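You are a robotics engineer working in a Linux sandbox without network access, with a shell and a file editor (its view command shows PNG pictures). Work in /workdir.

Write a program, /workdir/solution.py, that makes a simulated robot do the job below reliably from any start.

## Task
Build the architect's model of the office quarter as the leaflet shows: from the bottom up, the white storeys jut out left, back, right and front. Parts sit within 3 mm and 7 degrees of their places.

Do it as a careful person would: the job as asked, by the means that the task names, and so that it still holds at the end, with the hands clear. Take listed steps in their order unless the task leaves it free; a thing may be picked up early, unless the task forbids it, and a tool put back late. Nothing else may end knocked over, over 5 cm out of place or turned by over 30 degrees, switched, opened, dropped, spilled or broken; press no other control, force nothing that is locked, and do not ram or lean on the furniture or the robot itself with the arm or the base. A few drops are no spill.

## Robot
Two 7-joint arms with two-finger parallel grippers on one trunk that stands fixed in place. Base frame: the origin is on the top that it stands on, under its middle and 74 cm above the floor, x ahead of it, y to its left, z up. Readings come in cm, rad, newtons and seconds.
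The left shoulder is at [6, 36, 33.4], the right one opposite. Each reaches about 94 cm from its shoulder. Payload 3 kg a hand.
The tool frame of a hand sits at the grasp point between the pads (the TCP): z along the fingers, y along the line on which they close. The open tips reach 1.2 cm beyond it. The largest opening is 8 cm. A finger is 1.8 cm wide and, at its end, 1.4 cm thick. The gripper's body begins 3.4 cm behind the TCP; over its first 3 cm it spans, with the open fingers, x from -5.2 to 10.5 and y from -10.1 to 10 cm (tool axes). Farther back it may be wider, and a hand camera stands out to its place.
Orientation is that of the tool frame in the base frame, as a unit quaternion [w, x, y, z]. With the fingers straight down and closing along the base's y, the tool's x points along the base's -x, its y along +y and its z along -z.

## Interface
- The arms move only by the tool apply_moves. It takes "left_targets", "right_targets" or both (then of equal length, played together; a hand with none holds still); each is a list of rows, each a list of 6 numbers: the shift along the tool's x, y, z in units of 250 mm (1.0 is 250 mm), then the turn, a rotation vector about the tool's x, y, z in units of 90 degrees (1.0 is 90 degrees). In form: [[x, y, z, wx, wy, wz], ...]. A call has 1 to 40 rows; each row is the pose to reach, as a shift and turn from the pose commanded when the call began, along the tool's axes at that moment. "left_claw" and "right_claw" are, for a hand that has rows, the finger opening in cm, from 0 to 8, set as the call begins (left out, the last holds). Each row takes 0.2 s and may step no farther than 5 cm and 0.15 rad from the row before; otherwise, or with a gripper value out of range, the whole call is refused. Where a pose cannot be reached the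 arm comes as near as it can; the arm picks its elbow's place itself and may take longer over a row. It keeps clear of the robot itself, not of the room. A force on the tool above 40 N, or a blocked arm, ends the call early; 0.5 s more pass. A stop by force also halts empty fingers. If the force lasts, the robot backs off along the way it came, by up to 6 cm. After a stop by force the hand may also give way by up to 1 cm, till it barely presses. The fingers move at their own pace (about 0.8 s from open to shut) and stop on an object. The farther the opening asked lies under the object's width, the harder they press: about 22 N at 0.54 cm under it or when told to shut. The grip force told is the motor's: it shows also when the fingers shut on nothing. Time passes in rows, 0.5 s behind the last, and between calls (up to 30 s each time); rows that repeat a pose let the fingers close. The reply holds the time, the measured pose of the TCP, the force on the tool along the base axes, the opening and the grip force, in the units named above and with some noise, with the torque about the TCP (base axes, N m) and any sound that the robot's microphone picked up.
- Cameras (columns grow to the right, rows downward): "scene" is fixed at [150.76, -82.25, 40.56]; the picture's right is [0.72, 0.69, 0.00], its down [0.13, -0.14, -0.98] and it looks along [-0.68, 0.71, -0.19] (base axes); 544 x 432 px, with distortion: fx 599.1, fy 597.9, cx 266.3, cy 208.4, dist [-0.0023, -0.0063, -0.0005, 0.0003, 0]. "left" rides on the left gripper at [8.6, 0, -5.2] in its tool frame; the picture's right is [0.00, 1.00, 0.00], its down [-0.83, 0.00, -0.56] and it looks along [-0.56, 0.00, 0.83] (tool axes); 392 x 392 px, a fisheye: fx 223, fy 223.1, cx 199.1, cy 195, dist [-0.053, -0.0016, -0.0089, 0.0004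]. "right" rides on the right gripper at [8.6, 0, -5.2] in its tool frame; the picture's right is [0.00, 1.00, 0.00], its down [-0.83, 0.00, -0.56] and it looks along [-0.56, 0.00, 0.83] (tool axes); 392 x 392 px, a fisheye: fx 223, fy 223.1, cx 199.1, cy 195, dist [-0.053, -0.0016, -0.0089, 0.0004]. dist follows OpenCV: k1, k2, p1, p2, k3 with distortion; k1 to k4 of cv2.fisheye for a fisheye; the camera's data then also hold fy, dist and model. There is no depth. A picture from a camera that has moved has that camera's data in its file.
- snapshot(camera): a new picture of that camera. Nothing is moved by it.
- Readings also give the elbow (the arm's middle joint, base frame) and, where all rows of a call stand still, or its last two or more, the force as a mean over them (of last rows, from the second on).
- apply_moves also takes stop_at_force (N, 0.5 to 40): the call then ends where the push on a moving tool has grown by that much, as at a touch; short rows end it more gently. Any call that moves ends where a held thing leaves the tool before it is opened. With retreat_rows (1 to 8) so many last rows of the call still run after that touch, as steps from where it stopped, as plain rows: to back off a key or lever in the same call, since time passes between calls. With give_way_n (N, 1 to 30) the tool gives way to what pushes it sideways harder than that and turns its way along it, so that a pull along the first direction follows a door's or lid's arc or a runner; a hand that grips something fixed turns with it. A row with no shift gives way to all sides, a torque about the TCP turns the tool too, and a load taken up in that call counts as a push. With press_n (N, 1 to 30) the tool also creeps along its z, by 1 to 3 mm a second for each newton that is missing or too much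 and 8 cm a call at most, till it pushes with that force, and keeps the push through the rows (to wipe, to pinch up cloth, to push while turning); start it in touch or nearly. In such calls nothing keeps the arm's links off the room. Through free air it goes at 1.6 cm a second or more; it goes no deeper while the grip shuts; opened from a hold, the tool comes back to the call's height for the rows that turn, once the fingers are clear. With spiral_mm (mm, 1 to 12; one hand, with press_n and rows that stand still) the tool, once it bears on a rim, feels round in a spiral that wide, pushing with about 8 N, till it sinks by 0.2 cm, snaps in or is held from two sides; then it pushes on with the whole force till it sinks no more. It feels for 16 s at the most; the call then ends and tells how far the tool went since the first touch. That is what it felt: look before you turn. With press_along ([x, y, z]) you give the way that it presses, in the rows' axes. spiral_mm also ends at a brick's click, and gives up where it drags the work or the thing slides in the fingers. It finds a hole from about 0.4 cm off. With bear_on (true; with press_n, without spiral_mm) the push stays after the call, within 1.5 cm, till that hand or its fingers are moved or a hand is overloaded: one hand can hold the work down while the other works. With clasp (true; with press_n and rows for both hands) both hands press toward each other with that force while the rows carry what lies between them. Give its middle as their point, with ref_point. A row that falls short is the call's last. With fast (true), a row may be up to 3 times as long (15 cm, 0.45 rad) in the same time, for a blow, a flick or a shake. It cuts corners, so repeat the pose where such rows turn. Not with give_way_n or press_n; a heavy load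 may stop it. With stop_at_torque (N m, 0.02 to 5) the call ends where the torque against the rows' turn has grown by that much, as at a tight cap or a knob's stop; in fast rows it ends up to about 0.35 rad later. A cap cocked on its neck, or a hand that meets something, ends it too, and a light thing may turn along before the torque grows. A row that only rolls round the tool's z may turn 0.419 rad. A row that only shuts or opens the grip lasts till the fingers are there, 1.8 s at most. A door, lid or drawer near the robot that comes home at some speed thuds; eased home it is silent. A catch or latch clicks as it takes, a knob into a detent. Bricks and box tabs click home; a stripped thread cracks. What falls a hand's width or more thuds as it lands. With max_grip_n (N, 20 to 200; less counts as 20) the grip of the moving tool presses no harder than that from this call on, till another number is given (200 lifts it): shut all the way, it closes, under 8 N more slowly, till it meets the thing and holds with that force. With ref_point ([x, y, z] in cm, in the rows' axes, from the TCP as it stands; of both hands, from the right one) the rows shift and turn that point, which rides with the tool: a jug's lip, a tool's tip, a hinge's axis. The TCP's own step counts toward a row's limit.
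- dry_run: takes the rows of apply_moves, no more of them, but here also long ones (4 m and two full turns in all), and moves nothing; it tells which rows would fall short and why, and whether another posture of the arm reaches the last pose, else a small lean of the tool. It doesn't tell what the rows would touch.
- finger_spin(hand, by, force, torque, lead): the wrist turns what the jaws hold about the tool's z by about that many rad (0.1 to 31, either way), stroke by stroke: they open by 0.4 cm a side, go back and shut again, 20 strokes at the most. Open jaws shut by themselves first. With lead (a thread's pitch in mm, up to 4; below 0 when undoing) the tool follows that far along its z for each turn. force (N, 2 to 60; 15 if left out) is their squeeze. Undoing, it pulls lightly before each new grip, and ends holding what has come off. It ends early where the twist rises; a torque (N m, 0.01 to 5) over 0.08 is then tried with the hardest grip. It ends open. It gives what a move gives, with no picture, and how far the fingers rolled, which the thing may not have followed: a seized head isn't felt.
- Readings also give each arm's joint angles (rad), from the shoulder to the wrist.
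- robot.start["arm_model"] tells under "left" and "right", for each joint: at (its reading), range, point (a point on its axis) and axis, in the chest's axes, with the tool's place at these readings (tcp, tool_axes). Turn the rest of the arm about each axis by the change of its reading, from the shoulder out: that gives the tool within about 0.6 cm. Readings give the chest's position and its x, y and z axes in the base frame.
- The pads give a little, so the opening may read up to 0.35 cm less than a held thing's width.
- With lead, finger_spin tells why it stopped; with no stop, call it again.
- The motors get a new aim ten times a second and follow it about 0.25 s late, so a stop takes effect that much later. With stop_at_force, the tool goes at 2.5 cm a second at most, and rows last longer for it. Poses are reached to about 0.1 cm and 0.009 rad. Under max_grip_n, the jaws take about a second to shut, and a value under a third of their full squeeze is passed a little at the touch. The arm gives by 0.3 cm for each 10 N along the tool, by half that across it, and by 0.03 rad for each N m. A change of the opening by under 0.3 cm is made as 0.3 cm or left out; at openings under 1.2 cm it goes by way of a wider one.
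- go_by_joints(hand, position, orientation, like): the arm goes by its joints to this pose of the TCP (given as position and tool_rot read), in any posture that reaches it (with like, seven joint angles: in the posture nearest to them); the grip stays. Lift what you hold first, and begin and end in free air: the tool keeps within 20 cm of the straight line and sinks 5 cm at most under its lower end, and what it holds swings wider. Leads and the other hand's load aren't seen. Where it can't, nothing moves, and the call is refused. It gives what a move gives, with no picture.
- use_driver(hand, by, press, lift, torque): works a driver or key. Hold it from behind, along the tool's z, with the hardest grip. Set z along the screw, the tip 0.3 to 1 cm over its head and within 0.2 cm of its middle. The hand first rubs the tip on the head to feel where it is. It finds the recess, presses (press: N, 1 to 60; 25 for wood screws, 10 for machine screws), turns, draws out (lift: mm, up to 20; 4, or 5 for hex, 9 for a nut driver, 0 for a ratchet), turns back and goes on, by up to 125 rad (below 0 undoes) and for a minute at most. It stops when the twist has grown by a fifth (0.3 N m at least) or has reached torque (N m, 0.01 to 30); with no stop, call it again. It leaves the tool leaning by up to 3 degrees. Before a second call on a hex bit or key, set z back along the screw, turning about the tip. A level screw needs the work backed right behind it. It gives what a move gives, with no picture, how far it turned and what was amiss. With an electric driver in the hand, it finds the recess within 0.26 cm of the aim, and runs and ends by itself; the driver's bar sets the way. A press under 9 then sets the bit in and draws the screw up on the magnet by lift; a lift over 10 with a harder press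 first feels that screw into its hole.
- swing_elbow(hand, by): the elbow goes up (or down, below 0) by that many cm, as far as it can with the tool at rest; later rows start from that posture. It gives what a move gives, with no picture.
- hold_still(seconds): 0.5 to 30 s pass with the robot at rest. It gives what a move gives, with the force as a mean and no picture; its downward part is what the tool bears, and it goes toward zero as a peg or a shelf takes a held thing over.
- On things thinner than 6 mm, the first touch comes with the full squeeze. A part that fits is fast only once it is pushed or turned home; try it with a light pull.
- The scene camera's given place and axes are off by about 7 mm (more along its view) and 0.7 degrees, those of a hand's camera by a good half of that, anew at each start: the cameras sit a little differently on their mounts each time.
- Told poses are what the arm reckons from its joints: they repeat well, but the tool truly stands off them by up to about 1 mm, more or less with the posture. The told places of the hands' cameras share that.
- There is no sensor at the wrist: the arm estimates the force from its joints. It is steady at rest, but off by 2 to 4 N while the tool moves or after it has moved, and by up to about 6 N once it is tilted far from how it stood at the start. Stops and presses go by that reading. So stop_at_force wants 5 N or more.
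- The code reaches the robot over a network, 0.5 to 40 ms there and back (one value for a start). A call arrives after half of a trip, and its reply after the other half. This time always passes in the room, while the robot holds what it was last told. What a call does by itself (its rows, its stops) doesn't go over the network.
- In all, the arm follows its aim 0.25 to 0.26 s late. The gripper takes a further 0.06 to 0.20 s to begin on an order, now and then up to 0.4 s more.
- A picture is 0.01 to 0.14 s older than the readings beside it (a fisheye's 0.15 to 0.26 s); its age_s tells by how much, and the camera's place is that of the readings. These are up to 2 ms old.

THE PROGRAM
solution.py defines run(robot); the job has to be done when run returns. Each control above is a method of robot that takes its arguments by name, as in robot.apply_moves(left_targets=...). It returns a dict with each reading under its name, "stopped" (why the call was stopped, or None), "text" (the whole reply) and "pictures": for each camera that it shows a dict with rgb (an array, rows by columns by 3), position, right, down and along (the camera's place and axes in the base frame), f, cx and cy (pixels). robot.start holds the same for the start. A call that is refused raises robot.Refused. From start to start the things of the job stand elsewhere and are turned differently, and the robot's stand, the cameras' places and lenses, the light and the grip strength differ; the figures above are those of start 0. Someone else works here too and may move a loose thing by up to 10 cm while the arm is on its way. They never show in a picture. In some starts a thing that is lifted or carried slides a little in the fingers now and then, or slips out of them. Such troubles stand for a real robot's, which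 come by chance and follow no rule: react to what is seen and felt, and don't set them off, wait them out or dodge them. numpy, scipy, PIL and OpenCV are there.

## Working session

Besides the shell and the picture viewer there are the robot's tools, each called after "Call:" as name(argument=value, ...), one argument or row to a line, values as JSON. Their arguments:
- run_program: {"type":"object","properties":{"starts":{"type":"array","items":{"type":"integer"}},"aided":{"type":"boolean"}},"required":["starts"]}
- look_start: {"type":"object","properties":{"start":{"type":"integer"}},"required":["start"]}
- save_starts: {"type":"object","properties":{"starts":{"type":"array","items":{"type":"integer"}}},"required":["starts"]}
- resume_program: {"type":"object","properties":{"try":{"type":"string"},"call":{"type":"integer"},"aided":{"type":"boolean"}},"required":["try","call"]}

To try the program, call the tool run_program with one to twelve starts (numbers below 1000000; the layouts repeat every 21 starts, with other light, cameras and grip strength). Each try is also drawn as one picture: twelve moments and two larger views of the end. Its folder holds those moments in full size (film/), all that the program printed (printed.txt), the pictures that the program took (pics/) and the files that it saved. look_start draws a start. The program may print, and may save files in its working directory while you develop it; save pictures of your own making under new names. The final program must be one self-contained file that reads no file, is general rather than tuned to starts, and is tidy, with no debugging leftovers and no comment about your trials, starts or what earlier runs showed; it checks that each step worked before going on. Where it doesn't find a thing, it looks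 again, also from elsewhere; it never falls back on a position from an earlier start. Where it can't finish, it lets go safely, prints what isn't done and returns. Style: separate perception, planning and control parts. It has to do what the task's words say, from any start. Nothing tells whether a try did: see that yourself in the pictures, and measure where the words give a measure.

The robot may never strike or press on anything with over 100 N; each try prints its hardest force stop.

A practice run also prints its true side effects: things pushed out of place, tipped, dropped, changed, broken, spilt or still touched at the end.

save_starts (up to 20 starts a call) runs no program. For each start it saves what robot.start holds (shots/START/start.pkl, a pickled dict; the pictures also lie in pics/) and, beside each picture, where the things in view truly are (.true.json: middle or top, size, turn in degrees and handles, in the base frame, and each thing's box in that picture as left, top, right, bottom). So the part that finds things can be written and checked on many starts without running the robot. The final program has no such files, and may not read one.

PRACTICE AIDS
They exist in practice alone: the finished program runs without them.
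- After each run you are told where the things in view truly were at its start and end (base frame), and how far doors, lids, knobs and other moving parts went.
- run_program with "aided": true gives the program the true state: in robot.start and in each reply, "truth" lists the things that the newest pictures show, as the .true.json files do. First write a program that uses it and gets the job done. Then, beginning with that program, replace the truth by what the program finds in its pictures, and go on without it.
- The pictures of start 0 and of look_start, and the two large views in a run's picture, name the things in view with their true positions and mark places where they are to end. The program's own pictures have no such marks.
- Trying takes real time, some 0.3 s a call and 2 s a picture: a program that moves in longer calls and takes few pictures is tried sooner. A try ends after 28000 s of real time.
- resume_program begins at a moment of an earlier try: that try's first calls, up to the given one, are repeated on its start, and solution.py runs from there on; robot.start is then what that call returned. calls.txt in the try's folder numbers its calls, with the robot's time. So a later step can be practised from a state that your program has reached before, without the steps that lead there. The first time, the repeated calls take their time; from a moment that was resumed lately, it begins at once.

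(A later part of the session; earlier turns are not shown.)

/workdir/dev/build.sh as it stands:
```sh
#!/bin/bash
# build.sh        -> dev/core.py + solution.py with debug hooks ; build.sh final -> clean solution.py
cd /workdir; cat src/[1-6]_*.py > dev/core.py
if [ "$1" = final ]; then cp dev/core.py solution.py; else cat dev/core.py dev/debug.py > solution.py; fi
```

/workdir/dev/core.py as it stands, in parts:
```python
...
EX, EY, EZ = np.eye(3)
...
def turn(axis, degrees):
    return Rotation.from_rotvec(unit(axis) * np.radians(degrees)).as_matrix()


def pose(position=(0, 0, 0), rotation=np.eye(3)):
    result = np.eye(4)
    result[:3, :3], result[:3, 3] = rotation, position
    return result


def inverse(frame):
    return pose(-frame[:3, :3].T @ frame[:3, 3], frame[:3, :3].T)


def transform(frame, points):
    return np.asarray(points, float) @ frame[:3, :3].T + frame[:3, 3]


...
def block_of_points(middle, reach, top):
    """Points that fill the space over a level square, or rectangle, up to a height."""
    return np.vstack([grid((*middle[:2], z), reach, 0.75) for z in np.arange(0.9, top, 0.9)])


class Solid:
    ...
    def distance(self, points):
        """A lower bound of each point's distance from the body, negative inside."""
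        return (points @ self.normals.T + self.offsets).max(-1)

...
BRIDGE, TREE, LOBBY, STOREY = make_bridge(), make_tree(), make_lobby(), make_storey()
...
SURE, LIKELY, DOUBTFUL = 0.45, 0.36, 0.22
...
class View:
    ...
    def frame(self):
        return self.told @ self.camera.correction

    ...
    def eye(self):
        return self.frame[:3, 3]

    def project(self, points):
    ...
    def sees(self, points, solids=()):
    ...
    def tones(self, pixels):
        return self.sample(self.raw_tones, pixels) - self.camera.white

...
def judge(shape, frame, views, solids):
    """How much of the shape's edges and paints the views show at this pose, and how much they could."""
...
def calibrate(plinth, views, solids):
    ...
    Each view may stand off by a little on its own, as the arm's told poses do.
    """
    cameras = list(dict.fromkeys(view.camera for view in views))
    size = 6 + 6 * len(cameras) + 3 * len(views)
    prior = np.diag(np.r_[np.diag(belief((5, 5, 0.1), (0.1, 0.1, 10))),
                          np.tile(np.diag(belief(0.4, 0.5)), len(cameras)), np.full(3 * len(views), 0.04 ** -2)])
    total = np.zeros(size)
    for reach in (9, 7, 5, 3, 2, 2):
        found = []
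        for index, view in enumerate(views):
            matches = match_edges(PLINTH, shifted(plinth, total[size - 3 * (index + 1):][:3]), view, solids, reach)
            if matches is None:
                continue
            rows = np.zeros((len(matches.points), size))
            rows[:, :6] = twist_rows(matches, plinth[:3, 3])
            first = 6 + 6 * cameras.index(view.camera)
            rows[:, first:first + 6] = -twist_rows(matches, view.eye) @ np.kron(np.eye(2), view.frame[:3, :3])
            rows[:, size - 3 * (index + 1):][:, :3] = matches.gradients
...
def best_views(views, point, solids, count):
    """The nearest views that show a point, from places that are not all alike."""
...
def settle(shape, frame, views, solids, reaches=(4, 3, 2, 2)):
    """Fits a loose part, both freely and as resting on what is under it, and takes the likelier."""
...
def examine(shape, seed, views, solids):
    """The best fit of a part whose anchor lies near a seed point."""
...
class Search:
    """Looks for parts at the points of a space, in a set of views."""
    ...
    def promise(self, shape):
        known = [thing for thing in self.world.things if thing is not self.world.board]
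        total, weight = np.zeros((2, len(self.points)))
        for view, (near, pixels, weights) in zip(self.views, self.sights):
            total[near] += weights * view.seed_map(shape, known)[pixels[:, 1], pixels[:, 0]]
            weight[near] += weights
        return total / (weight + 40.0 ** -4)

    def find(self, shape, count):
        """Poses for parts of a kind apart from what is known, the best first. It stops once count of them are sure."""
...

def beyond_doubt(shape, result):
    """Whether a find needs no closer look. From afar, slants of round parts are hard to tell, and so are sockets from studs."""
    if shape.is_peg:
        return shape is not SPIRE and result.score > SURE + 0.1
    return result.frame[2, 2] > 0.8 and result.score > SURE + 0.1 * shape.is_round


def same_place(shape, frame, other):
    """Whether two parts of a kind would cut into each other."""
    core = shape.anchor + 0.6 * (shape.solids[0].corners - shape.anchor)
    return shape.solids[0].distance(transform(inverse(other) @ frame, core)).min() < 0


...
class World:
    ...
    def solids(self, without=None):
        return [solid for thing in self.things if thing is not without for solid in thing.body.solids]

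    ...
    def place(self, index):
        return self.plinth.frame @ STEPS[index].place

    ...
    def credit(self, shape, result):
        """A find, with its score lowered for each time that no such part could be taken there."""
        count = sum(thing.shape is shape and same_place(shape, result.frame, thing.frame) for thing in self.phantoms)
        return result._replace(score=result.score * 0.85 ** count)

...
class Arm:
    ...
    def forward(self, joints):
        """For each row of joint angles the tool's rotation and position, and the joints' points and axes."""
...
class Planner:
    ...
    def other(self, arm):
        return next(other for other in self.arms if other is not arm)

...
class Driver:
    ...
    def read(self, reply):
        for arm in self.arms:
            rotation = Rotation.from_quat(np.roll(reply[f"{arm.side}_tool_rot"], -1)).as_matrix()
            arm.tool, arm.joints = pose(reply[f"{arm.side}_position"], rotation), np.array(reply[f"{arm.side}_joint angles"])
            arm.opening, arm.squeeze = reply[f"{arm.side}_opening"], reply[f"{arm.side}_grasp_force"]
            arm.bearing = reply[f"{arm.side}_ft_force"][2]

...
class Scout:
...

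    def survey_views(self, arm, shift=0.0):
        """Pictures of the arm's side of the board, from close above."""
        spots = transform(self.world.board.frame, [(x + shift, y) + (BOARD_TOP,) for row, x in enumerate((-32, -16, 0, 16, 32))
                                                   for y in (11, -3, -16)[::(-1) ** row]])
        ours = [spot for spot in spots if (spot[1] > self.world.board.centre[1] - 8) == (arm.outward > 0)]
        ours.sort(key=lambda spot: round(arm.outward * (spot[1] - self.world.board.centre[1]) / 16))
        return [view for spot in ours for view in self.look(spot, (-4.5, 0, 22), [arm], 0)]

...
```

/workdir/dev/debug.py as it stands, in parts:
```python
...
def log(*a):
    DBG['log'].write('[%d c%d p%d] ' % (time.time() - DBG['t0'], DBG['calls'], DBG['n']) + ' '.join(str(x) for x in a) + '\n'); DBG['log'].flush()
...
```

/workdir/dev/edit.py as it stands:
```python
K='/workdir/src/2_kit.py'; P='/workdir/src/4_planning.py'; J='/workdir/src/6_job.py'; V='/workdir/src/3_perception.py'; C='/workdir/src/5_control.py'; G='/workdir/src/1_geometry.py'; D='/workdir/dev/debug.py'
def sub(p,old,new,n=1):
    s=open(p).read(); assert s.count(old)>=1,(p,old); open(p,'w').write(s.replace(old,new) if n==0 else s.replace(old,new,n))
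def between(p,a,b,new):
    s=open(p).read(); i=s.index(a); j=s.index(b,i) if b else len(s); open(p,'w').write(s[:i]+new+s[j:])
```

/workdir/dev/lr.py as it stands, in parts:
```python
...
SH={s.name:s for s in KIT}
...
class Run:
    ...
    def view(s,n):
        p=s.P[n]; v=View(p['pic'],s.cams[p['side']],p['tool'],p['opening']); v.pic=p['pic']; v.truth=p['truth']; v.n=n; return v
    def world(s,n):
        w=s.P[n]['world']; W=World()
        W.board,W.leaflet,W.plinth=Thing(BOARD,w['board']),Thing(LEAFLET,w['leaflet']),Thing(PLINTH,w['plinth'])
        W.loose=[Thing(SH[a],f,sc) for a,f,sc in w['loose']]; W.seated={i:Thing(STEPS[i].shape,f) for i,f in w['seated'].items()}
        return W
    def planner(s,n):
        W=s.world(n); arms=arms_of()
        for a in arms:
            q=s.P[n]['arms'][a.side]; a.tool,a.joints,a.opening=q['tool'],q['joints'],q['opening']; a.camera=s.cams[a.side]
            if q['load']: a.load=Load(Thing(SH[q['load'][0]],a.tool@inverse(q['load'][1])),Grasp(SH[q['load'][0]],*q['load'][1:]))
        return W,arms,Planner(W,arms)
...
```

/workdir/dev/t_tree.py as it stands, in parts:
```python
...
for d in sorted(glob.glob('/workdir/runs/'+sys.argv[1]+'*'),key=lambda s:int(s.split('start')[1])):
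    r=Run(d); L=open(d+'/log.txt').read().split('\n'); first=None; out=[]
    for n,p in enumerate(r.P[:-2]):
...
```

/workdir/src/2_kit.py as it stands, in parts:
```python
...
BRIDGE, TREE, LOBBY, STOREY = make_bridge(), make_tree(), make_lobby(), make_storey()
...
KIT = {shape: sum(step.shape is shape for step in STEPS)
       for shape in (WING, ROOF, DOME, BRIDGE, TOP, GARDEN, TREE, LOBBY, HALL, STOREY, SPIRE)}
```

View /tmp/a.png

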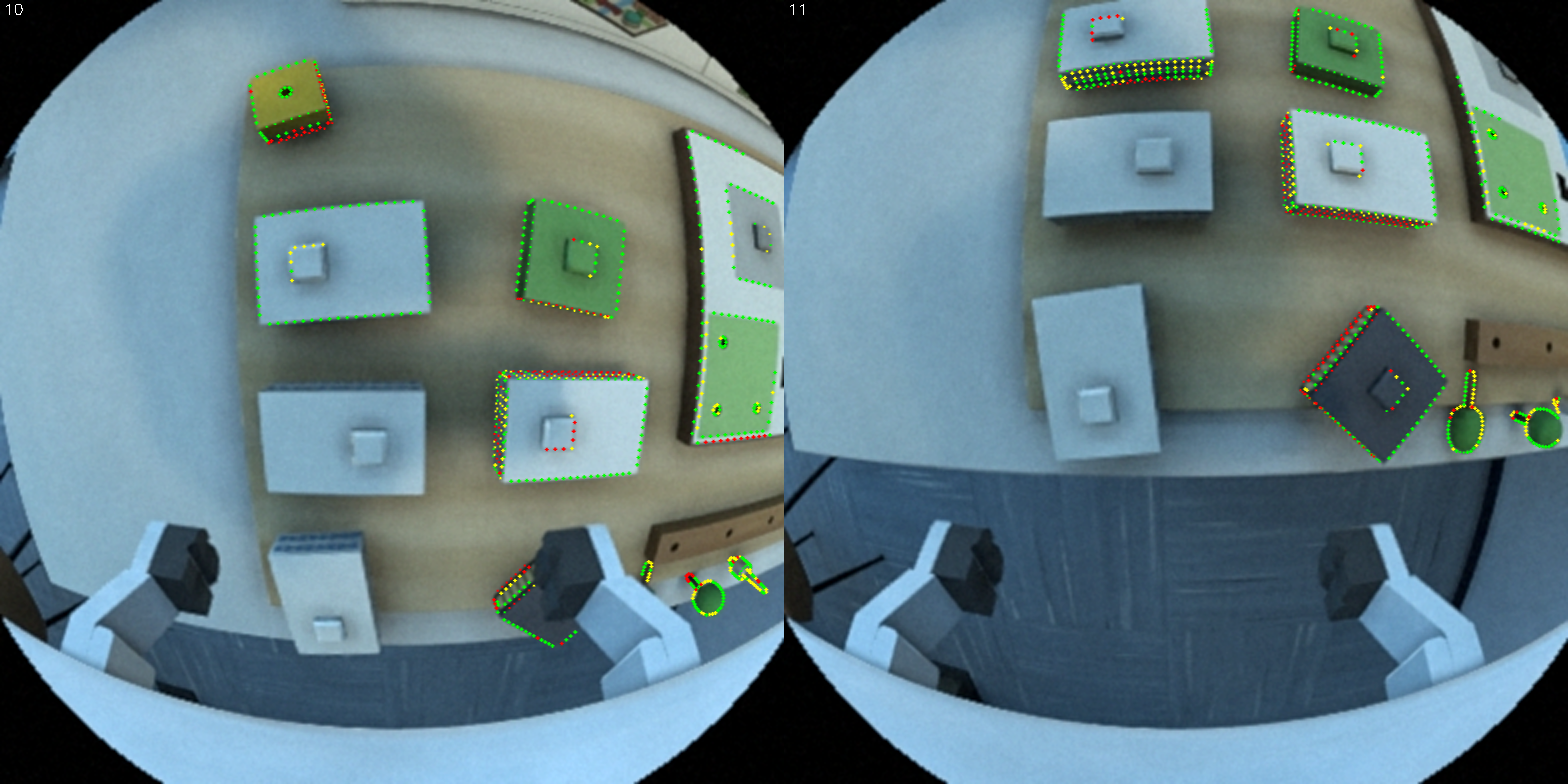

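```bash
cd /workdir && sed -n 1,28p src/3_perception.py; sed -n 43,58p src/3_perception.py; sed -n 118,160p src/3_perception.py; sed -n 278,293p src/3_perception.py; sed -n '/^PAINTS/,/^}/p' src/2_kit.py | head -40
```

```text
# ======================================================================================
# Perception
# ======================================================================================

# The hand camera as built, in the tool frame; its columns are right, down and along.
CAMERA_MOUNT = pose((8.6, 0, -5.2), turn(EY, -34.25) @ turn(EZ, 90))
EDGE_DIRECTIONS = 8
FOCAL_LENGTH = 223
SURE, LIKELY, DOUBTFUL = 0.45, 0.36, 0.22
TONE_AXES = np.array([[1 / 3, 1 / 3, 1 / 3], [0.5, 0, -0.5], [-0.5, 1, -0.5]], np.float32)
PAINT_TONES = np.array(list(PAINTS.values()), np.float32)
PAINT_SPREADS = np.c_[np.full(len(PAINTS), 0.5),
                      0.07 + 0.15 * np.hypot(PAINT_TONES[:, 1], PAINT_TONES[:, 2]),
                      0.022 + 0.15 * np.hypot(PAINT_TONES[:, 1], PAINT_TONES[:, 2])].astype(np.float32)
PAINT_SPREADS[PAINT_INDEX["mirror"]] *= 1.6


def colour_tones(rgb):
    """Brightness, warmth and greenness on a log scale, where a change of light is only a shift."""
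    return np.log(np.asarray(rgb, np.float32) + 8) @ TONE_AXES.T


def paint_match(tones, paints):
    """How well tones agree with paints, from 0 to 1. Being darker counts less, as shade does that."""
    errors = (tones - PAINT_TONES[paints]) / PAINT_SPREADS[paints]
    errors[..., 0] = np.maximum(errors[..., 0], 0.65 * errors[..., 0])
    return np.exp(-0.5 * np.sum(errors ** 2, -1))

class Camera:
    """What is learned about a hand's camera: its true seat on the mount and its white."""

    def __init__(self):
        self.correction = np.eye(4)
        self.white = None

    def take_white(self, plinth, views):
        """Takes the plinth's grey as the colour that the paints are told against."""
        spots = transform(plinth, PLINTH.spot_points[PLINTH.spot_paints == PAINT_INDEX["grey"]])
        views = [view for view in views if view.camera is self]
        tones = [view.sample(view.raw_tones, view.project(spots)[None])[0][view.sees(spots)] for view in views]
        self.white = np.median(np.vstack(tones), axis=0)
        for view in views:
            view.paint_maps.clear()


    def tones(self, pixels):
        return self.sample(self.raw_tones, pixels) - self.camera.white

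    @cached_property
    def edge_field(self):
        """Edge clarity per pixel, and the cosine and sine of twice the edge normal's angle."""
        dx, dy = (cv2.Sobel(self.rgb, -1, *order, ksize=1) for order in ((1, 0), (0, 1)))
        xx, yy, xy = (dx * dx).sum(2), (dy * dy).sum(2), (dx * dy).sum(2)
        square = (xx + yy) / (0.03 * self.rgb.sum(2) + 5) ** 2
        return square / (square + 1), (xx - yy) / (xx + yy + 1e-6), 2 * xy / (xx + yy + 1e-6)

    @cached_property
    def edge_maps(self):
        """How clear an edge lies near each pixel, for each of several directions."""
        clarity, cosine, sine = self.edge_field
        maps = [clarity * (cosine * np.cos(angle) + sine * np.sin(angle)).clip(0) ** 2
                for angle in np.arange(EDGE_DIRECTIONS, dtype=np.float32) * 2 * np.pi / EDGE_DIRECTIONS]
        return np.array([255 * cv2.GaussianBlur(cv2.dilate(m, np.ones((2, 2))), (0, 0), 1.0) for m in maps], np.uint8)

    def paint_map(self, paint):
        if paint not in self.paint_maps:
            self.paint_maps[paint] = (255 * np.sqrt(paint_match(self.raw_tones - self.camera.white, paint))).astype(np.uint8)
        return self.paint_maps[paint]

    def novelty(self, things):
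        """A weight for each pixel, which is low where one of the known things is seen."""
        weights = np.ones(self.rgb.shape[:2], np.float32)
        for thing in things:
            pixels = self.project(transform(thing.frame, thing.shape.skin))
            pixels = np.rint(pixels[self.covers(pixels, -40)]).astype(np.int32)
            if len(pixels) > 2:
                cv2.fillConvexPoly(weights, cv2.convexHull(pixels), 0.35)
        return cv2.erode(weights, np.ones((3, 3)))

    def seed_map(self, shape, known):
        """High where the shape's paint is ringed by edges of all directions, and no known thing accounts for it."""
        blur, novelty = 5 * shape.solids[0].radius, self.novelty(known)
        clarity, cosine, sine = self.edge_field
        clarity, cosine, sine = (cv2.GaussianBlur(clarity * part, (0, 0), blur) for part in (1, cosine, sine))
        paint = cv2.GaussianBlur(novelty * (self.paint_map(shape.main_paint) / np.float32(255)) ** 2, (0, 0), blur / 2)
        return paint * np.sqrt((clarity - np.hypot(cosine, sine) - 0.02).clip(0))

def judge(shape, frame, views, solids):
    """How much of the shape's edges and paints the views show at this pose, and how much they could."""
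    found = possible = painted = spots = 0.0
    for view in views:
        matches = match_edges(shape, frame, view, solids, 2)
        if matches is None:
            continue
        found += np.sum(matches.weights * matches.clarity * np.exp(-0.5 * (matches.offsets / 0.9) ** 2))
        possible += matches.weights.sum()
        points = transform(frame, shape.spot_points)
        facing = spot_weights(shape, transform(inverse(frame), view.eye)) * view.sees(points, solids)
        painted += facing @ paint_match(view.tones(view.project(points)[None])[0], shape.spot_paints) ** 0.5
        spots += facing.sum()
    edges, colour = found / (possible + 2), (painted + 0.3) / (spots + 0.5)
    return Fit(frame, edges * np.sqrt(colour), edges, colour, possible, None)

PAINTS = {
    "grey": (0.0, 0.0, 0.0), "river": (-0.29, -0.31, 0.07), "lawn": (-0.31, 0.09, 0.275),
    "plot": (-0.26, -0.02, 0.0), "clay": (-0.29, 0.175, -0.05), "sand": (-0.2, 0.06, 0.03),
    "hole": (-1.8, 0.1, 0.0), "walnut": (-1.2, 0.2, -0.02), "board": (-0.35, 0.15, 0.026),
    "rack": (-0.7, 0.25, 0.02), "paper": (-0.25, 0.075, 0.0), "white": (-0.1, -0.01, 0.0),
    "glass": (-1.0, -0.13, 0.02), "slate": (-1.05, -0.055, -0.034), "lit": (-0.8, 0.3, 0.1),
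    "orange": (-0.9, 0.45, -0.11), "pane": (-0.6, 0.1, 0.0), "navy": (-0.95, -0.35, -0.09),
    "cream": (-0.35, 0.085, 0.046), "teal": (-0.8, -0.28, 0.31), "red": (-1.1, 0.46, -0.4),
    "green": (-0.85, 0.07, 0.39), "leaf": (-0.95, 0.04, 0.51), "yellow": (-0.65, 0.49, 0.33),
    "bark": (-1.0, 0.25, 0.0), "steel": (-0.4, 0.0, -0.01),
    "mirror": (-0.5, 0.05, 0.005), "plan": (-0.8, 0.08, 0.06), "cell": (-1.1, -0.48, -0.11), "wire": (-0.35, -0.18, -0.04),
}
```

```bash
cd /workdir/dev && export OMP_NUM_THREADS=1 && cat > t_x.py <<'E'
from lr import *
np.set_printoptions(precision=2,suppress=True,linewidth=200)
r=Run('012_start18'); W=r.world(40)
views=[r.view(n) for n in range(2,28) if r.P[n]['caller'][-1]=='look' and 'look_closer' not in r.P[n]['caller']]
print([(v.n,tuple(v.eye.round(0).astype(int).tolist())) for v in views])
T=[t for t in r.P[5]['truth'] if 'storey' in t['name']]
pts=transform(W.board.frame, block_of_points((0, 0), (48, 26), 5.0))
S=Search(W,views,pts); pr=S.promise(STOREY); print('max',pr.max(), pts[pr.argmax()])
for t in T:
    f=pose((0,0,0),turn(EZ,t['yaw'])); f=pose(np.array(t['centre'])-f[:3,:3]@STOREY.centre,f[:3,:3])
    c=transform(f,STOREY.anchor); near=np.linalg.norm(pts-c,axis=1)<2
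    bv=best_views(views,c+EZ,W.solids(),4)
    print(t['centre'],'promise %.3f rank %d'%(pr[near].max(),(pr>pr[near].max()).sum()),[v.n for v in bv])
    for v in bv:
        j=judge(STOREY,f,[v],W.solids()); top=transform(f,[(2.5,0,2.3)]); print('   ',v.n,'e %.2f c %.2f seen %.0f'%(j.edges,j.colour,j.seen), v.tones(v.project(top)[None])[0])
    s=settle(STOREY,f,bv,W.solids()); print('  settle %.2f'%s.score); e=examine(STOREY,pts[near][pr[near].argmax()],views,W.solids()); print('  examine',e and ('%.2f'%e.score, e.frame[:3,3]-f[:3,3]))
E
python3 t_x.py
```

```text
[(2, (48, 20, 24)), (3, (41, 13, 24)), (4, (48, 4, 24)), (5, (57, 10, 24)), (6, (65, 0, 23)), (7, (51, 0, 23)), (8, (37, 0, 23)), (9, (37, -16, 23)), (10, (51, -16, 23)), (11, (64, -16, 23)), (12, (48, 4, 24)), (13, (41, 12, 24)), (14, (49, 20, 24)), (15, (57, 13, 24)), (16, (38, 16, 23)), (17, (52, 15, 23)), (18, (65, 15, 23)), (19, (65, 31, 23)), (20, (52, 31, 23)), (21, (38, 32, 23)), (22, (38, 48, 23)), (23, (52, 47, 23)), (24, (65, 47, 23))]
max 0.27673645950838355 [56.42 -6.29  3.65]
[67.3, -19.9, 2.5] promise 0.133 rank 3854 [11, 10, 6, 7]
    11 e 0.35 c 0.40 seen 60 [[-0.11 -0.12  0.02]]
    10 e 0.38 c 0.83 seen 97 [[ 0.02 -0.06  0.  ]]
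    6 e 0.30 c 0.48 seen 94 [[ 0.01 -0.12  0.02]]
    7 e 0.40 c 0.83 seen 70 [[ 0.02 -0.06  0.  ]]
  settle 0.33
  examine ('0.33', array([-0.01, -0.11, -0.04]))
[57.5, -18.5, 2.5] promise 0.161 rank 1281 [10, 11, 7, 9]
    10 e 0.47 c 0.48 seen 67 [[-0.08 -0.12  0.03]]
    11 e 0.42 c 0.51 seen 70 [[-0.1  -0.12  0.02]]
    7 e 0.46 c 0.90 seen 96 [[ 0.06 -0.05  0.  ]]
    9 e 0.53 c 0.95 seen 126 [[-0.01 -0.03 -0.  ]]
  settle 0.42
  examine ('0.42', array([-0.01, -0.  , -0.03]))
[57.0, -7.1, 2.5] promise 0.277 rank 0 [7, 10, 6, 11]
    7 e 0.38 c 0.49 seen 60 [[-0.1  -0.11  0.01]]
    10 e 0.48 c 0.81 seen 70 [[ 0.12 -0.03 -0.01]]
    6 e 0.34 c 0.48 seen 77 [[-0.01 -0.12  0.02]]
    11 e 0.44 c 0.91 seen 81 [[ 0.08 -0.03 -0.01]]
  settle 0.37
  examine ('0.37', array([0.01, 0.01, 0.05]))
[49.2, -18.4, 2.5] promise 0.076 rank 17248 []
  settle 0.00
  examine None
```

```bash
cd /workdir/dev && export OMP_NUM_THREADS=1 && cat > t_x.py <<'E'
from lr import *
import core,time
np.set_printoptions(precision=1,suppress=True,linewidth=200)
r=Run('012_start18')
old=core.examine
def ex(shape,seed,views,solids):
    t=time.time(); e=old(shape,seed,views,solids); print(seed, e and '%.2f'%e.score, e and transform(e.frame,shape.anchor),'%.1fs'%(time.time()-t), end=' | '); return e
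core.examine=ex
W=r.world(40); 
views=[r.view(n) for n in range(2,25)]
pts=transform(W.board.frame, block_of_points((0, 0), (48, 26), 5.0))
Search(W,views,pts).find(STOREY,4); print('\n')
W=r.world(172); ns=[n for n in range(155,173) if 'survey_views' in r.P[n]['caller']]; print(ns)
Search(W,[r.view(n) for n in ns],pts).find(STOREY,1)
E
python3 t_x.py
```

```text
[56.4 -6.3  3.7] 0.37 [57.  -7.1  2.2] 1.4s | [57.2 -7.   1.9] 0.37 [57.  -7.1  2.2] 1.2s | [57.2 -8.5  3.7] 0.37 [57.  -7.1  2.2] 1.2s | [57.2 -9.3  1.9] 0.37 [57.  -7.1  2.2] 1.2s | [56.4 -4.8  1.9] 0.37 [57.  -7.1  2.2] 1.2s | [35.5 24.5  4.5] None None 0.3s | [35.5 24.5  2.7] None None 0.3s | [ 34.7 -15.3   4.5] None None 0.3s | [34.7 24.5  0.9] None None 0.2s | [56.4 -4.   3.7] 0.18 [57.  -5.3  2.2] 1.2s | [70.7 10.9  1.9] 0.13 [69.6 11.6  2.1] 0.8s | [70.7 10.2  3.7] 0.11 [69.5 11.7  2.4] 0.7s | [ 33.9 -16.    2.7] None None 0.3s | [70.7  4.2  3.7] None None 0.4s | [ 34.7 -13.    4.5] None None 0.3s | [58.7 -6.3  3.7] 0.37 [57.  -7.1  2.2] 1.2s | [34.7 26.7  0.9] None None 0.3s | [58.7 -4.8  1.9] 0.37 [57.  -7.1  2.2] 1.2s | [ 34.7 -16.8   0.9] None None 0.2s | [70.7  4.2  1.9] None None 0.4s | [54.9 -8.5  3.7] 0.37 [57.  -7.1  2.2] 1.7s | [ 33.9 -13.8   2.7] None None 0.3s | [35.5 22.2  4.5] None None 0.3s | [ 34.7 -17.5   4.5] None None 0.2s | [54.9 -7.   1.9] 0.37 [57.  -7.1  2.2] 1.4s | [35.5 26.7  2.7] None None 0.2s | [35.5 22.2  1.8] None None 0.3s | [70.  62.7  4.6] None None 0.0s | [ 57.9 -10.8   4.6] 0.15 [ 57.  -10.2   2.2] 0.8s | [70.  41.7  4.6] None None 0.3s | [33.2 24.5  2.7] None None 0.2s | [ 36.2 -16.8   2.7] None None 0.3s | [70.7 13.2  1.9] None None 0.4s | [70.  24.4  4.6] 0.17 [70.8 26.4  2.8] 0.8s | [59.4 -8.5  1.9] 0.37 [57.  -7.1  2.2] 1.9s | [36.2 26.7  4.5] None None 0.2s | [54.9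 -9.3  1.9] 0.15 [55.7 -8.4  2.2] 1.1s | [32.5 24.5  0.9] None None 0.3s | 

[157, 158, 159, 160, 161, 162, 163, 164, 165, 166, 167, 168, 169, 170, 171]
[70.7 12.4  3.7] None None 0.4s | [35.5 31.2  4.5] None None 0.2s | [ 42.1 -23.5   4.5] None None 0.0s | [70.7 13.2  1.9] None None 0.4s | [35.5 20.7  4.5] None None 0.3s | [35.4 -9.3  3.6] None None 0.0s | [ 37.6 -22.8   4.5] None None 0.0s | [ 41.4 -25.    2.7] None None 0.0s | [70.7 14.7  4.6] None None 0.3s | [36.2  3.5  4.5] None None 0.2s | [ 38.4 -24.3   2.7] None None 0.0s | [34.  26.   0.9] None None 0.3s | [27.2 23.   4.5] None None 0.0s | [70.  49.2  4.6] 0.14 [70.8 48.   2.9] 0.8s | [ 39.1 -26.5   0.9] None None 0.0s | [ 39.9 -23.5   4.5] None None 0.0s | [ 41.4 -26.5   0.9] None None 0.0s | [ 43.6 -24.3   2.7] None None 0.2s | [67.8 63.4  3.7] None None 0.3s | [34.  23.7  0.9] None None 0.3s | 
```

```bash
cd /workdir/dev && export OMP_NUM_THREADS=1 && cat > t_x.py <<'E'
from lr import *
np.set_printoptions(precision=2,suppress=True,linewidth=200)
for d in sorted(glob.glob('/workdir/runs/01[12]_*')):
    r=Run(d); T=[t for t in r.P[5]['truth'] if 'storey' in t['name'] and t['tilt']<3]; X=[]
    for n in range(2,25):
        v=r.view(n)
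        for t in T:
            p=np.array([t['centre']])+[(0,0,.8)]+turn(EZ,t['yaw'])@(2.2,0,0)
            if v.sees(p)[0] and np.linalg.norm(v.eye-p)<27: X.append(v.tones(v.project(p)[None])[0][0])
    X=np.array(X); o=np.argsort(X[:,1]); k=max(2,len(X)//5)
    L=open(d+'/log.txt').read(); s=L[L.index('find storey'):].split('\n[')[0].split('\n')
    print(d[-11:],len(X),'blue',X[o[:k]].mean(0),'warm',X[o[-k:]].mean(0),s[0].split()[-1],[x.split()[0] for x in s[1:]])
E
python3 t_x.py
```

```text
/011_start0 19 blue [ 0.05 -0.04  0.  ] warm [ 0.1   0.   -0.01] 6.4s ['0.58', '0.55', '0.54', '0.51']
/011_start1 17 blue [-0.04 -0.08  0.  ] warm [ 0.08 -0.01 -0.01] 6.0s ['0.56', '0.52', '0.51', '0.50']
011_start10 17 blue [-0.07 -0.11  0.  ] warm [ 0.16  0.   -0.01] 25.7s ['0.49', '0.47', '0.44']
011_start11 16 blue [-0.12 -0.08  0.01] warm [ 0.1  -0.01 -0.01] 9.9s ['0.55', '0.52', '0.50', '0.50']
/011_start2 17 blue [ 0.04 -0.05 -0.  ] warm [ 0.12 -0.02 -0.  ] 6.1s ['0.61', '0.58', '0.57', '0.54']
/011_start3 20 blue [ 0.1  -0.03 -0.01] warm [ 0.08 -0.01 -0.01] 6.8s ['0.59', '0.57', '0.52', '0.51']
/011_start4 18 blue [-0.14 -0.11  0.  ] warm [ 0.15 -0.   -0.01] 30.9s ['0.44', '0.42', '0.39', '0.38']
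/011_start5 20 blue [-0.07 -0.13  0.01] warm [ 0.02 -0.02 -0.01] 33.4s ['0.44', '0.41', '0.41', '0.39']
/011_start6 16 blue [-0.15 -0.1   0.01] warm [ 0.12  0.01 -0.01] 42.2s ['0.46', '0.45', '0.44', '0.41']
/011_start7 17 blue [ 0.02 -0.05 -0.  ] warm [ 0.1  -0.01 -0.01] 6.1s ['0.57', '0.56', '0.55', '0.53']
/011_start8 18 blue [ 0.04 -0.07  0.01] warm [ 0.2   0.   -0.01] 7.2s ['0.56', '0.52', '0.50', '0.50']
/011_start9 19 blue [ 0.02 -0.04 -0.  ] warm [ 0.12 -0.   -0.01] 6.9s ['0.57', '0.55', '0.53', '0.50']
012_start12 17 blue [ 0.02 -0.06  0.01] warm [ 0.09 -0.02 -0.01] 7.3s ['0.61', '0.59', '0.54', '0.53']
012_start13 16 blue [ 0.03 -0.05  0.  ] warm [ 0.1  -0.01 -0.01] 7.8s ['0.60', '0.53', '0.52', '0.52']
012_start14 16 blue [-0.19 -0.09 -0.  ] warm [ 0.09  0.   -0.01] 18.4s ['0.49', '0.49', '0.47', '0.46']
012_start15 18 blue [-0.02 -0.04  0.  ] warm [ 0.09 -0.01 -0.01] 6.9s ['0.63', '0.59', '0.54', '0.54']
012_start16 18 blue [-0.03 -0.08  0.  ] warm [ 0.09 -0.01 -0.01] 12.5s ['0.50', '0.48', '0.46', '0.45']
012_start17 19 blue [-0.09 -0.1   0.01] warm [ 0.11 -0.01 -0.01] 16.9s ['0.48', '0.47', '0.45', '0.45']
012_start18 15 blue [-0.08 -0.12  0.02] warm [ 0.05 -0.03 -0.01] 35.7s ['0.48', '0.37']
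012_start19 17 blue [-0.14 -0.12  0.01] warm [ 0.13  0.   -0.01] 41.6s ['0.49', '0.48', '0.44', '0.41']
012_start20 20 blue [-0.05 -0.1   0.01] warm [ 0.13 -0.01 -0.01] 9.2s ['0.52', '0.50', '0.50', '0.49']
/012_start3 20 blue [ 0.12 -0.03 -0.  ] warm [ 0.06 -0.01 -0.01] 7.4s ['0.60', '0.56', '0.52', '0.52']
/012_start5 20 blue [-0.06 -0.13  0.02] warm [ 0.03 -0.02 -0.01] 36.3s ['0.43', '0.39', '0.39', '0.31']
/012_start9 19 blue [-0.   -0.05 -0.  ] warm [ 0.12 -0.   -0.01] 7.9s ['0.57', '0.55', '0.53', '0.49']
```

```bash
cd /workdir/dev && export OMP_NUM_THREADS=1 && grep -n '"white"' ../src/2_kit.py | cut -c1-140; cat > /tmp/e.py <<'E'
from edit import *
sub(K,'"white": (-0.1, -0.01, 0.0)','"white": (-0.05, -0.045, 0.002)')
between(V,'''        found = []
        for _ in range(14 + 6 * count):''','''def beyond_doubt''','''        found, reach = [], 1.6 + 0.5 * shape.solids[0].radius
        for tried in range(45 + 10 * count):
            enough = SURE if tried < 14 + 6 * count else LIKELY
            if not promise.any() or sum(result.score > enough for result in found) >= count:
                break
            seed = points[promise.argmax()]
            promise[np.abs(points - seed).max(1) < 1.6] = 0
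            result = examine(shape, seed, self.views, solids)
            result = result and self.world.credit(shape, result)
            if result is None or result.score < DOUBTFUL / 2:
                promise[np.linalg.norm((points - seed)[:, :2], axis=1) < reach] *= 0.7
            if result is None or result.score < DOUBTFUL:
                continue
            rivals = [other for other in found if same_place(shape, result.frame, other.frame)]
            if all(result.score > other.score for other in rivals):
                found = [other for other in found if not any(other is rival for rival in rivals)] + [result]
            gaps = shape.solids[0].distance(transform(inverse(result.frame), points))
            promise[gaps < 2.0] *= 0.5 if rivals or result.score > SURE else 0.8
            promise[gaps < 1.0] *= result.score < SURE
        return sorted(found, key=lambda result: -result.score)


''')
E
PYTHONPATH=. python3 /tmp/e.py; bash build.sh 2>/dev/null || (cd ..; bash dev/build.sh); cat > t_survey.py <<'E'
from lr import *
import sys,time
from multiprocessing import Pool
np.set_printoptions(precision=1,suppress=True,linewidth=200)
names=sys.argv[2].split(',')
def one(d):
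    r=Run(d); N=next(n for n,p in enumerate(r.P) if 'survey' not in p['caller']); out=d[-11:]
    views=[r.view(n) for n in range(2,N) if 'look_closer' not in r.P[n]['caller']]
    for name in names:
        shape=SH[name]; W=r.world(N); order=list(KIT)
        known=[t for t in W.loose if t.shape is shape]
        W.loose=[t for t in W.loose if order.index(t.shape)<order.index(shape)]
        pts=transform(W.board.frame, block_of_points((0, 0), (48, 26), 5.0)); t=time.time()
        F=Search(W,views,pts).find(shape,KIT[shape])
        T=[np.array(t['centre']) for t in r.P[5]['truth'] if name in t['name']]+([k.centre for k in known] if shape is TREE else [])
        ok=[min(np.linalg.norm(transform(f.frame,shape.centre)-c) for c in T)<1 for f in F]
        out+=' | %s %.0fs '%(name,time.time()-t)+' '.join(('%.2f' if o else '(%.2f)')%f.score for f,o in zip(F[:7],ok))+('' if sum(ok)>=KIT[shape] else ' MISSING')
    return out
for o in Pool(2).imap(one,sorted(glob.glob('/workdir/runs/'+sys.argv[1]))): print(o,flush=True)
E
timeout 570 python3 t_survey.py '01[12]_*' storey
```

```text
10:    "rack": (-0.7, 0.25, 0.02), "paper": (-0.25, 0.075, 0.0), "white": (-0.1, -0.01, 0.0),
208:    return make_block("storey", (7.6, 5, 2.4), "white", 1, windows=(2.4, 2, "glass"), jut=2.6).finish()
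/011_start0 | storey 7s 0.59 0.54 0.53 0.50
/011_start1 | storey 7s 0.60 0.59 0.54 0.54
011_start10 | storey 6s 0.60 0.55 0.53 0.53
011_start11 | storey 5s 0.60 0.59 0.55 0.54
/011_start2 | storey 5s 0.66 0.61 0.61 0.57
/011_start3 | storey 5s 0.62 0.58 0.53 0.51
/011_start4 | storey 29s 0.50 0.46 0.44 0.41
/011_start5 | storey 15s 0.55 0.53 0.52 0.48
/011_start6 | storey 6s 0.51 0.49 0.48 0.47
/011_start7 | storey 7s 0.61 0.59 0.57 0.56
/011_start8 | storey 6s 0.59 0.54 0.53 0.52
/011_start9 | storey 6s 0.58 0.54 0.53 0.49
012_start12 | storey 5s 0.66 0.63 0.63 0.60
012_start13 | storey 6s 0.65 0.55 0.55 0.54
012_start14 | storey 6s 0.55 0.52 0.51 0.50
012_start15 | storey 6s 0.62 0.60 0.55 0.54
012_start16 | storey 7s 0.53 0.53 0.52 0.51
012_start17 | storey 7s 0.54 0.54 0.54 0.51
012_start18 | storey 8s 0.56 0.52 0.47 0.45
012_start19 | storey 7s 0.55 0.54 0.53 0.46
012_start20 | storey 5s 0.59 0.58 0.58 0.57
/012_start3 | storey 6s 0.61 0.57 0.52 0.52
/012_start5 | storey 6s 0.55 0.53 0.50 0.48
/012_start9 | storey 7s 0.58 0.54 0.52 0.49
```

```bash
cd /workdir && grep -n "find spire" -A4 runs/012_start14/log.txt | cut -c1-150 | grep -v "track\|step\|PLAN\|pick\|drop" | head -24; grep -n "step 17" runs/012_start14/log.txt | head -2; awk '/==== step 17/{f=1} f' runs/012_start14/log.txt | grep -v "plinth\|track [rdtwfsl][^p]" | sed -E 's/^\[[0-9]+ /[/; s/ +/ /g' | cut -c1-170 | head -36
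```

```text
44:[603 c78 p31] find spire 2.2s 
45-      0.46 [70.43 23.19  0.83] lean 89.1 yaw 88.5 truth d [-0.07  0.02  0.18] tilt 90/89.1 dyaw -0.0
46-[684 c85 p34] look_closer 
47-      0.36 [70.52 23.17  0.69] lean 89.9 yaw 88.8 truth d [ 0.02  0.01 -0.  ] tilt 90/89.9 dyaw -0.0
--
482:[3365 c467 p126] find spire 22.0s 
483-      0.36 [70.52 23.09  0.65] lean 88.6 yaw 89.5 truth d [ 0.02 -0.04  0.02] tilt 90/88.6 dyaw -0.0 
484-      0.27 [69.8 30.8  0.6] lean 84.8 yaw -5.5 truth far 
485-      0.26 [73.85 27.04  0.28] lean 68.1 yaw 176.7 truth far 
486-      0.24 [73.86 17.26  0.31] lean 68.7 yaw 3.6 truth far 
--
500:[3599 c511 p144] find spire 20.6s 
501-      0.36 [70.52 23.11  0.67] lean 88.7 yaw 89.1 truth d [ 0.02 -0.03  0.03] tilt 90/88.7 dyaw -0.0 
502-      0.28 [76.2  22.37  0.94] lean 96.0 yaw -99.2 truth d [ 0.14 -0.4  -0.05] tilt 90/96.0 dyaw -0.0 
503-      0.28 [69.1  22.34  0.72] lean 90.6 yaw 98.4 truth d [-1.43 -0.35 -0.01] tilt 90/90.6 dyaw -0.0 
504-      0.27 [69.93 27.1   0.55] lean 92.3 yaw -177.5 truth far 
--
517:[3783 c543 p158] find spire 14.5s 
518-      0.36 [70.52 23.09  0.7 ] lean 89.5 yaw 89.4 truth d [ 0.02 -0.03  0.02] tilt 90/89.5 dyaw -0.0 
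519-      0.26 [76.12 23.08  0.61] lean 88.5 yaw -90.5 truth d [ 0.02  0.01 -0.02] tilt 90/88.5 dyaw 0.0 
520-      0.26 [69.32 30.45  0.67] lean 87.7 yaw 1.7 truth far 
521-      0.25 [73.85 17.44  0.33] lean 76.9 yaw 2.8 truth far 
--
533:[4032 c584 p175] find spire 15.6s 
475:[3289 c456 p121] ==== step 17 spire
491:[3514 c496 p138] ==== step 17 spire
[c456 p121] ==== step 17 spire
[c456 p121] PLAN spire cost 14.8 seats True 4.9s
 pick left c2.9 tcp [73.91 23.05 1.49] lean 0 yaw 178 w0.5 o2.3 hold [0.78 0. 3.4 ]
 drop left c11.9 tcp [45.45 5.33 20.99] lean 90 yaw -105 w0.5 o2.3 hold [0.78 0. 3.4 ]
[c458 p122] track spire score 0.18 (was 0.36) seen 59 moved [ 0.02 -0.01 -0. -0.02 0.06 0.06] truth d [ 0.03 -0.04 0.01] tilt 90/90.3 dyaw 0.0
[c458 p122] TROUBLE the spire is not where it was [73.31 23.08 0.71]
[c467 p126] find spire 22.0s 
 0.36 [70.52 23.09 0.65] lean 88.6 yaw 89.5 truth d [ 0.02 -0.04 0.02] tilt 90/88.6 dyaw -0.0 
 0.27 [69.8 30.8 0.6] lean 84.8 yaw -5.5 truth far 
 0.26 [73.85 27.04 0.28] lean 68.1 yaw 176.7 truth far 
 0.24 [73.86 17.26 0.31] lean 68.7 yaw 3.6 truth far 
 0.22 [78.43 23.14 0.62] lean 83.6 yaw -87.0 truth d [ 2.35 -0.04 0.23] tilt 90/83.6 dyaw 0.0
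[c494 p137] elbow left [-0.16 -0.27 -0.02 2.45 -0.01 0.96 -1.74]
[c496 p138] look_closer 
 0.35 [70.5 23.14 0.69] lean 89.9 yaw 89.0 truth d [-0. -0.01 -0. ] tilt 90/89.9 dyaw 0.0
[c496 p138] ==== step 17 spire
[c496 p138] PLAN spire cost 14.8 seats True 3.3s
 pick left c2.9 tcp [73.89 23.08 1.48] lean 0 yaw 179 w0.5 o2.3 hold [0.78 0. 3.4 ]
 drop left c11.9 tcp [45.41 5.22 21. ] lean 90 yaw -105 w0.5 o2.3 hold [0.78 0. 3.4 ]
[c499 p139] track spire score 0.20 (was 0.35) seen 59 moved [-0.01 -0.01 -0. 0. -0.04 -0.37] truth d [-0.01 -0.02 -0.01] tilt 90/89.9 dyaw 0.0
[c501 p139] feel False left to go [ 0.02 -0.02 0.01] F [-3.1 1.2 0.8] 
[c502 p140] track spire score 0.18 (was 0.35) seen 115 moved [-0.01 0.01 -0. 0.03 0.33 0.03] truth d [-0.02 -0.01 -0.01] tilt 90/90.2 dyaw 0.0
[c502 p140] TROUBLE the spire is not where it was [73.29 23.08 0.69]
[c511 p144] find spire 20.6s 
 0.36 [70.52 23.11 0.67] lean 88.7 yaw 89.1 truth d [ 0.02 -0.03 0.03] tilt 90/88.7 dyaw -0.0 
 0.28 [76.2 22.37 0.94] lean 96.0 yaw -99.2 truth d [ 0.14 -0.4 -0.05] tilt 90/96.0 dyaw -0.0 
 0.28 [69.1 22.34 0.72] lean 90.6 yaw 98.4 truth d [-1.43 -0.35 -0.01] tilt 90/90.6 dyaw -0.0 
 0.27 [69.93 27.1 0.55] lean 92.3 yaw -177.5 truth far 
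 0.27 [73.86 27.06 0.29] lean 68.7 yaw 177.2 truth far 
 0.23 [73.12 23.01 0.16] lean 60.2 yaw 158.2 truth d [0.63 2.21 0.85] tilt 90/60.2 dyaw -0.0 
 0.23 [73.8 18.05 0.27] lean 66.4 yaw 4.7 truth far
[c531 p153] look_closer 
 0.39 [70.51 23.18 0.68] lean 89.6 yaw 88.7 truth d [0.01 0.01 0. ] tilt 90/89.6 dyaw -0.0
[c531 p153] ==== step 17 spire
[c531 p153] PLAN spire cost 14.8 seats True 2.7s
 pick left c2.9 tcp [73.9 23.1 1.49] lean 0 yaw 179 w0.5 o2.3 hold [0.78 0. 3.4 ]
```

```bash
cd /workdir && cat > dev/tr.sh <<'E'
#!/bin/bash
# tr.sh RUN PATTERN LINES : log before each matching trouble
grep -E -B${3:-8} -A${4:-0} "TROUBLE.*($2)" /workdir/runs/$1/log.txt | sed -E 's/^\[[0-9]+ /[/; s/ +/ /g; s/-?0\. /0 /g; s/stopped: stopped in //; s/; the commanded pose is now the measured one//' | cut -c1-175
E
for a in "012_start13 met" "012_start14 met" "012_start16 met" "012_start3 close"; do echo "## $a"; bash dev/tr.sh $a 8 0; done
```

```text
## 012_start13 met
 pick left c0.8 tcp [57.21 43.36 2.63] lean 0 yaw 86 w4.4 o6.2 hold [0 0 1.73]
 drop left c1.7 tcp [42.96 19.65 4.38] lean 0 yaw -90 w4.4 o6.2 hold [0 0 1.73]
[c90 p35] track wing floor score 0.57 (was 0.54) seen 194 moved [-0.03 -0.07 -0.01 0.03 0.18 -0.19] truth d [-0.09 -0.04 0.02] tilt 13/13.1 dyaw -0.0
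[c90 p35] track wing floor score 0.57 (was 0.49) seen 109 moved [-0.03 -0.08 -0.01 0.05 -0.03 -0.14] truth d [-0.12 -0.02 -0.06] tilt 0/0.1 dyaw -0.1
[c90 p35] track solar roof score 0.70 (was 0.63) seen 100 moved [-0.04 -0.04 0 0.18 0.12 -0.06] truth d [-0.14 0.02 -0.03] tilt 0/0.2 dyaw -0.5
[c90 p35] track dome score 0.52 (was 0.68) seen 38 moved [-0.02 -0.04 0 -0.04 0.04 -0.44] truth d [-0.12 0.01 0.01] tilt 0/0.1 dyaw 0.0
[c92 p35] row 14 (left hand): the force on the tool changed .. as was asked; the commanded pose now lies on the row's line, as far along as the tool got
[c92 p35] feel True left to go [-0.06 0 -1.47] F [0.1 0.1 0.6] 
[c93 p35] TROUBLE the hand met something on its way to the wing floor [57.18 43.28 2.24]
## 012_start14 met
[c418 p110] confirm roof garden True [0.16 0.33]
[c418 p110] ==== step 16 tower top
[c418 p110] PLAN tower top cost 2.3 seats True 4.1s
 pick left c1.2 tcp [ 36.21 -20.35 2.47] lean 7 yaw -4 w3.4 o5.2 hold [0.19 0 1.91]
 drop left c1.0 tcp [45.71 6.12 17.98] lean 15 yaw 0 w3.4 o5.2 hold [0.19 0 1.91]
[c421 p111] track tower top score 0.45 (was 0.46) seen 45 moved [ 0 0.01 0 -0.01 0.21 0.14] truth d [0 0.06 0.05] tilt 22/22.0 dyaw 0.1
[c423 p111] row 14 (left hand): the arm was blocked; the comm .. ped in row 14 (left hand): the arm was blocked
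[c423 p111] feel True left to go [ 0.01 -0.07 -0.82] F [-2. 2.6 1. ] 
[c424 p111] TROUBLE the hand met something on its way to the tower top [ 36.3 -20.34 1.75]
## 012_start16 met
 pick left c2.7 tcp [60.68 13.34 2.73] lean 12 yaw 180 w1.4 o3.2 hold [-0.68 0 2.49]
 drop left c6.8 tcp [45.5 9.44 20.07] lean 60 yaw 180 w1.4 o3.2 hold [-0.68 0 2.49]
[c525 p146] elbow left [-0.16 -0.27 -0.02 2.44 -0.01 0.97 -1.75]
[c527 p147] track spire score 0.45 (was 0.41) seen 61 moved [-0.12 -0.08 0 0.11 0.29 0.59] truth d [-0.04 0.07 0.08] tilt 72/71.6 dyaw -0.0
[c529 p147] feel False left to go [ 0.07 -0.02 -0.02] F [-0.1 -0.2 -0.8] 
[c530 p148] track spire score 0.42 (was 0.41) seen 119 moved [-0.01 0.04 0.01 0.13 -0.39 0.19] truth d [-0.05 0.1 0.09] tilt 72/72.0 dyaw -0.0
[c532 p148] row 6 (left hand): the arm was blocked (forearm o .. arm was blocked (forearm on something outside)
[c532 p148] feel True left to go [-0.26 0.12 -2.18] F [ 0 1.2 -0.3] 
[c533 p148] TROUBLE the hand met something on its way to the spire [60.05 13.3 2.19]
## 012_start3 close
[c435 p118] ==== step 15 roof garden
[c435 p118] PLAN roof garden cost 1.3 seats True 0.9s
 pick right c0.8 tcp [49.81 -5.34 2.46] lean 0 yaw 73 w5.0 o6.8 hold [ 0 0 1.53]
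 drop right c0.6 tcp [45.9 6.68 16.01] lean 0 yaw 90 w5.0 o6.8 hold [ 0 0 1.53]
[c437 p119] track tower top score 0.45 (was 0.46) seen 57 moved [-0.05 0.01 0.01 0.17 0.04 -0.33] truth d [-0.13 -0.08 0.02] tilt 0/0.2 dyaw -0.5
[c437 p119] track roof garden score 0.59 (was 0.60) seen 59 moved [ 0.03 -0.02 0.01 0.24 -0.28 0.09] truth d [-0.07 -0.06 -0.01] tilt 0/0.5 dyaw 0.3
[c439 p119] feel False left to go [ 0 -0.01 -0.04] F [-1. 3. 1.] 
[c441 p119] closed False 4.0 0.0
[c443 p119] TROUBLE the fingers did not close on the roof garden [49.83 -5.36 2.09]
```

```bash
cd /workdir/dev && export OMP_NUM_THREADS=1 && cat > t_x.py <<'E'
from lr import *
np.set_printoptions(precision=1,suppress=True,linewidth=200)
for d,name,ns in (('012_start13','wing',(34,35)),('012_start3','garden',(118,119))):
    r=Run(d)
    for n in ns: print(d,n,[t['centre'] for t in r.P[n]['truth'] if name in t['name']])
for d,n in (('012_start14',110),('012_start16',147)):
    r=Run(d); W,arms,P=r.planner(n); a=next(a for a in arms if a.side==r.P[n]['side'])
    print(d,a.side,'tcp',a.tool[:3,3],'joints',np.round(a.joints,2).tolist()); print(a.forward(a.joints[None])[2][0]); o=P.other(a); print('other',o.tool[:3,3],o.forward(o.joints[None])[2][0][[3,5]])
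    print('leaflet',transform(W.leaflet.frame,[(-21,0,0),(21,0,0),(-21,0,29.7),(21,0,29.7)]).tolist().__repr__()[:0],transform(W.leaflet.frame,[(-21,0,29.7),(21,0,29.7)]),'tower',W.place(16)[:3,3])
E
python3 t_x.py; cd ..; grep -n "blocked" runs/01[12]_*/log.txt | sed -E 's/ +/ /g' | cut -c1-200 | grep -v TROUBLE; grep -E "^(531|532|533)\b" runs/012_start16/calls.txt | cut -c1-400
```

```text
012_start13 34 [[70.6, 42.5, 2.0], [57.3, 43.3, 2.3]]
012_start13 35 [[70.6, 42.5, 2.0], [63.1, 43.1, 2.3]]
012_start3 118 [[49.9, -5.3, 2.1]]
012_start3 119 [[45.1, -9.5, 2.1]]
012_start14 left tcp [ 35.4 -20.3   9.3] joints [0.58, 0.67, 0.55, 1.89, -0.7, 0.72, 1.51]
[[  6.   36.   33.4]
 [  6.   36.   33.4]
 [ 22.3  25.2  58.2]
 [ 24.5  18.6  53.9]
 [ 32.9 -11.4  29.9]
 [ 32.9 -11.4  29.9]
 [ 34.2 -20.3  19.3]]
other [ 49.8 -44.   30.3] [[  5.3 -36.8  66. ]
 [ 41.1 -42.7  51. ]]
leaflet  [[ 20.2 -16.2  26.4]
 [ 11.6  24.9  26.5]] tower [45.5  6.1 16.1]
012_start16 left tcp [59.9 13.3  5.7] joints [0.27, 0.54, 0.09, 2.18, -0.48, 0.26, -2.34]
[[ 6.  36.  33.4]
 [ 6.  36.  33.4]
 [21.7 31.7 60.5]
 [28.2 29.  56.3]
 [49.6 19.6 24.7]
 [49.6 19.6 24.7]
 [57.8 13.2 15.5]]
other [ 50.2 -44.   30.3] [[  5.5 -37.7  66. ]
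 [ 41.4 -42.9  50.9]]
leaflet  [[ 11.9 -12.1  26.3]
 [ 19.6  29.2  26.5]] tower [44.7  9.5 16.1]
runs/012_start14/log.txt:450:[3054 c423 p111] stopped: stopped in row 14 (left hand): the arm was blocked; the comm .. ped in row 14 (left hand): the arm was blocked; the commanded pose is now the mea
runs/012_start15/log.txt:750:[4897 c664 p180] stopped: stopped in row 13 (left hand): the arm was blocked (upper ar .. m was blocked (upper arm on something outside); the commanded pose is now the mea
runs/012_start15/log.txt:752:[4962 c671 p181] stopped: stopped in row 14 (left hand): the arm was blocked (upper ar .. m was blocked (upper arm on something outside); the commanded pose is now the mea
runs/012_start15/log.txt:754:[5072 c689 p187] stopped: stopped in row 12 (left hand): the arm was blocked; the comm .. ped in row 12 (left hand): the arm was blocked; the commanded pose is now the mea
runs/012_start16/log.txt:561:[3683 c532 p148] stopped: stopped in row 6 (left hand): the arm was blocked (forearm o .. arm was blocked (forearm on something outside); the commanded pose is now the mea
runs/012_start17/log.txt:564:[3881 c564 p162] stopped: stopped in row 22 (left hand): the arm was blocked; the comm .. ped in row 22 (left hand): the arm was blocked; the commanded pose is now the mea
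531 1239.5 s apply_moves
532 1241.0 s apply_moves
533 1243.2 s apply_moves
```

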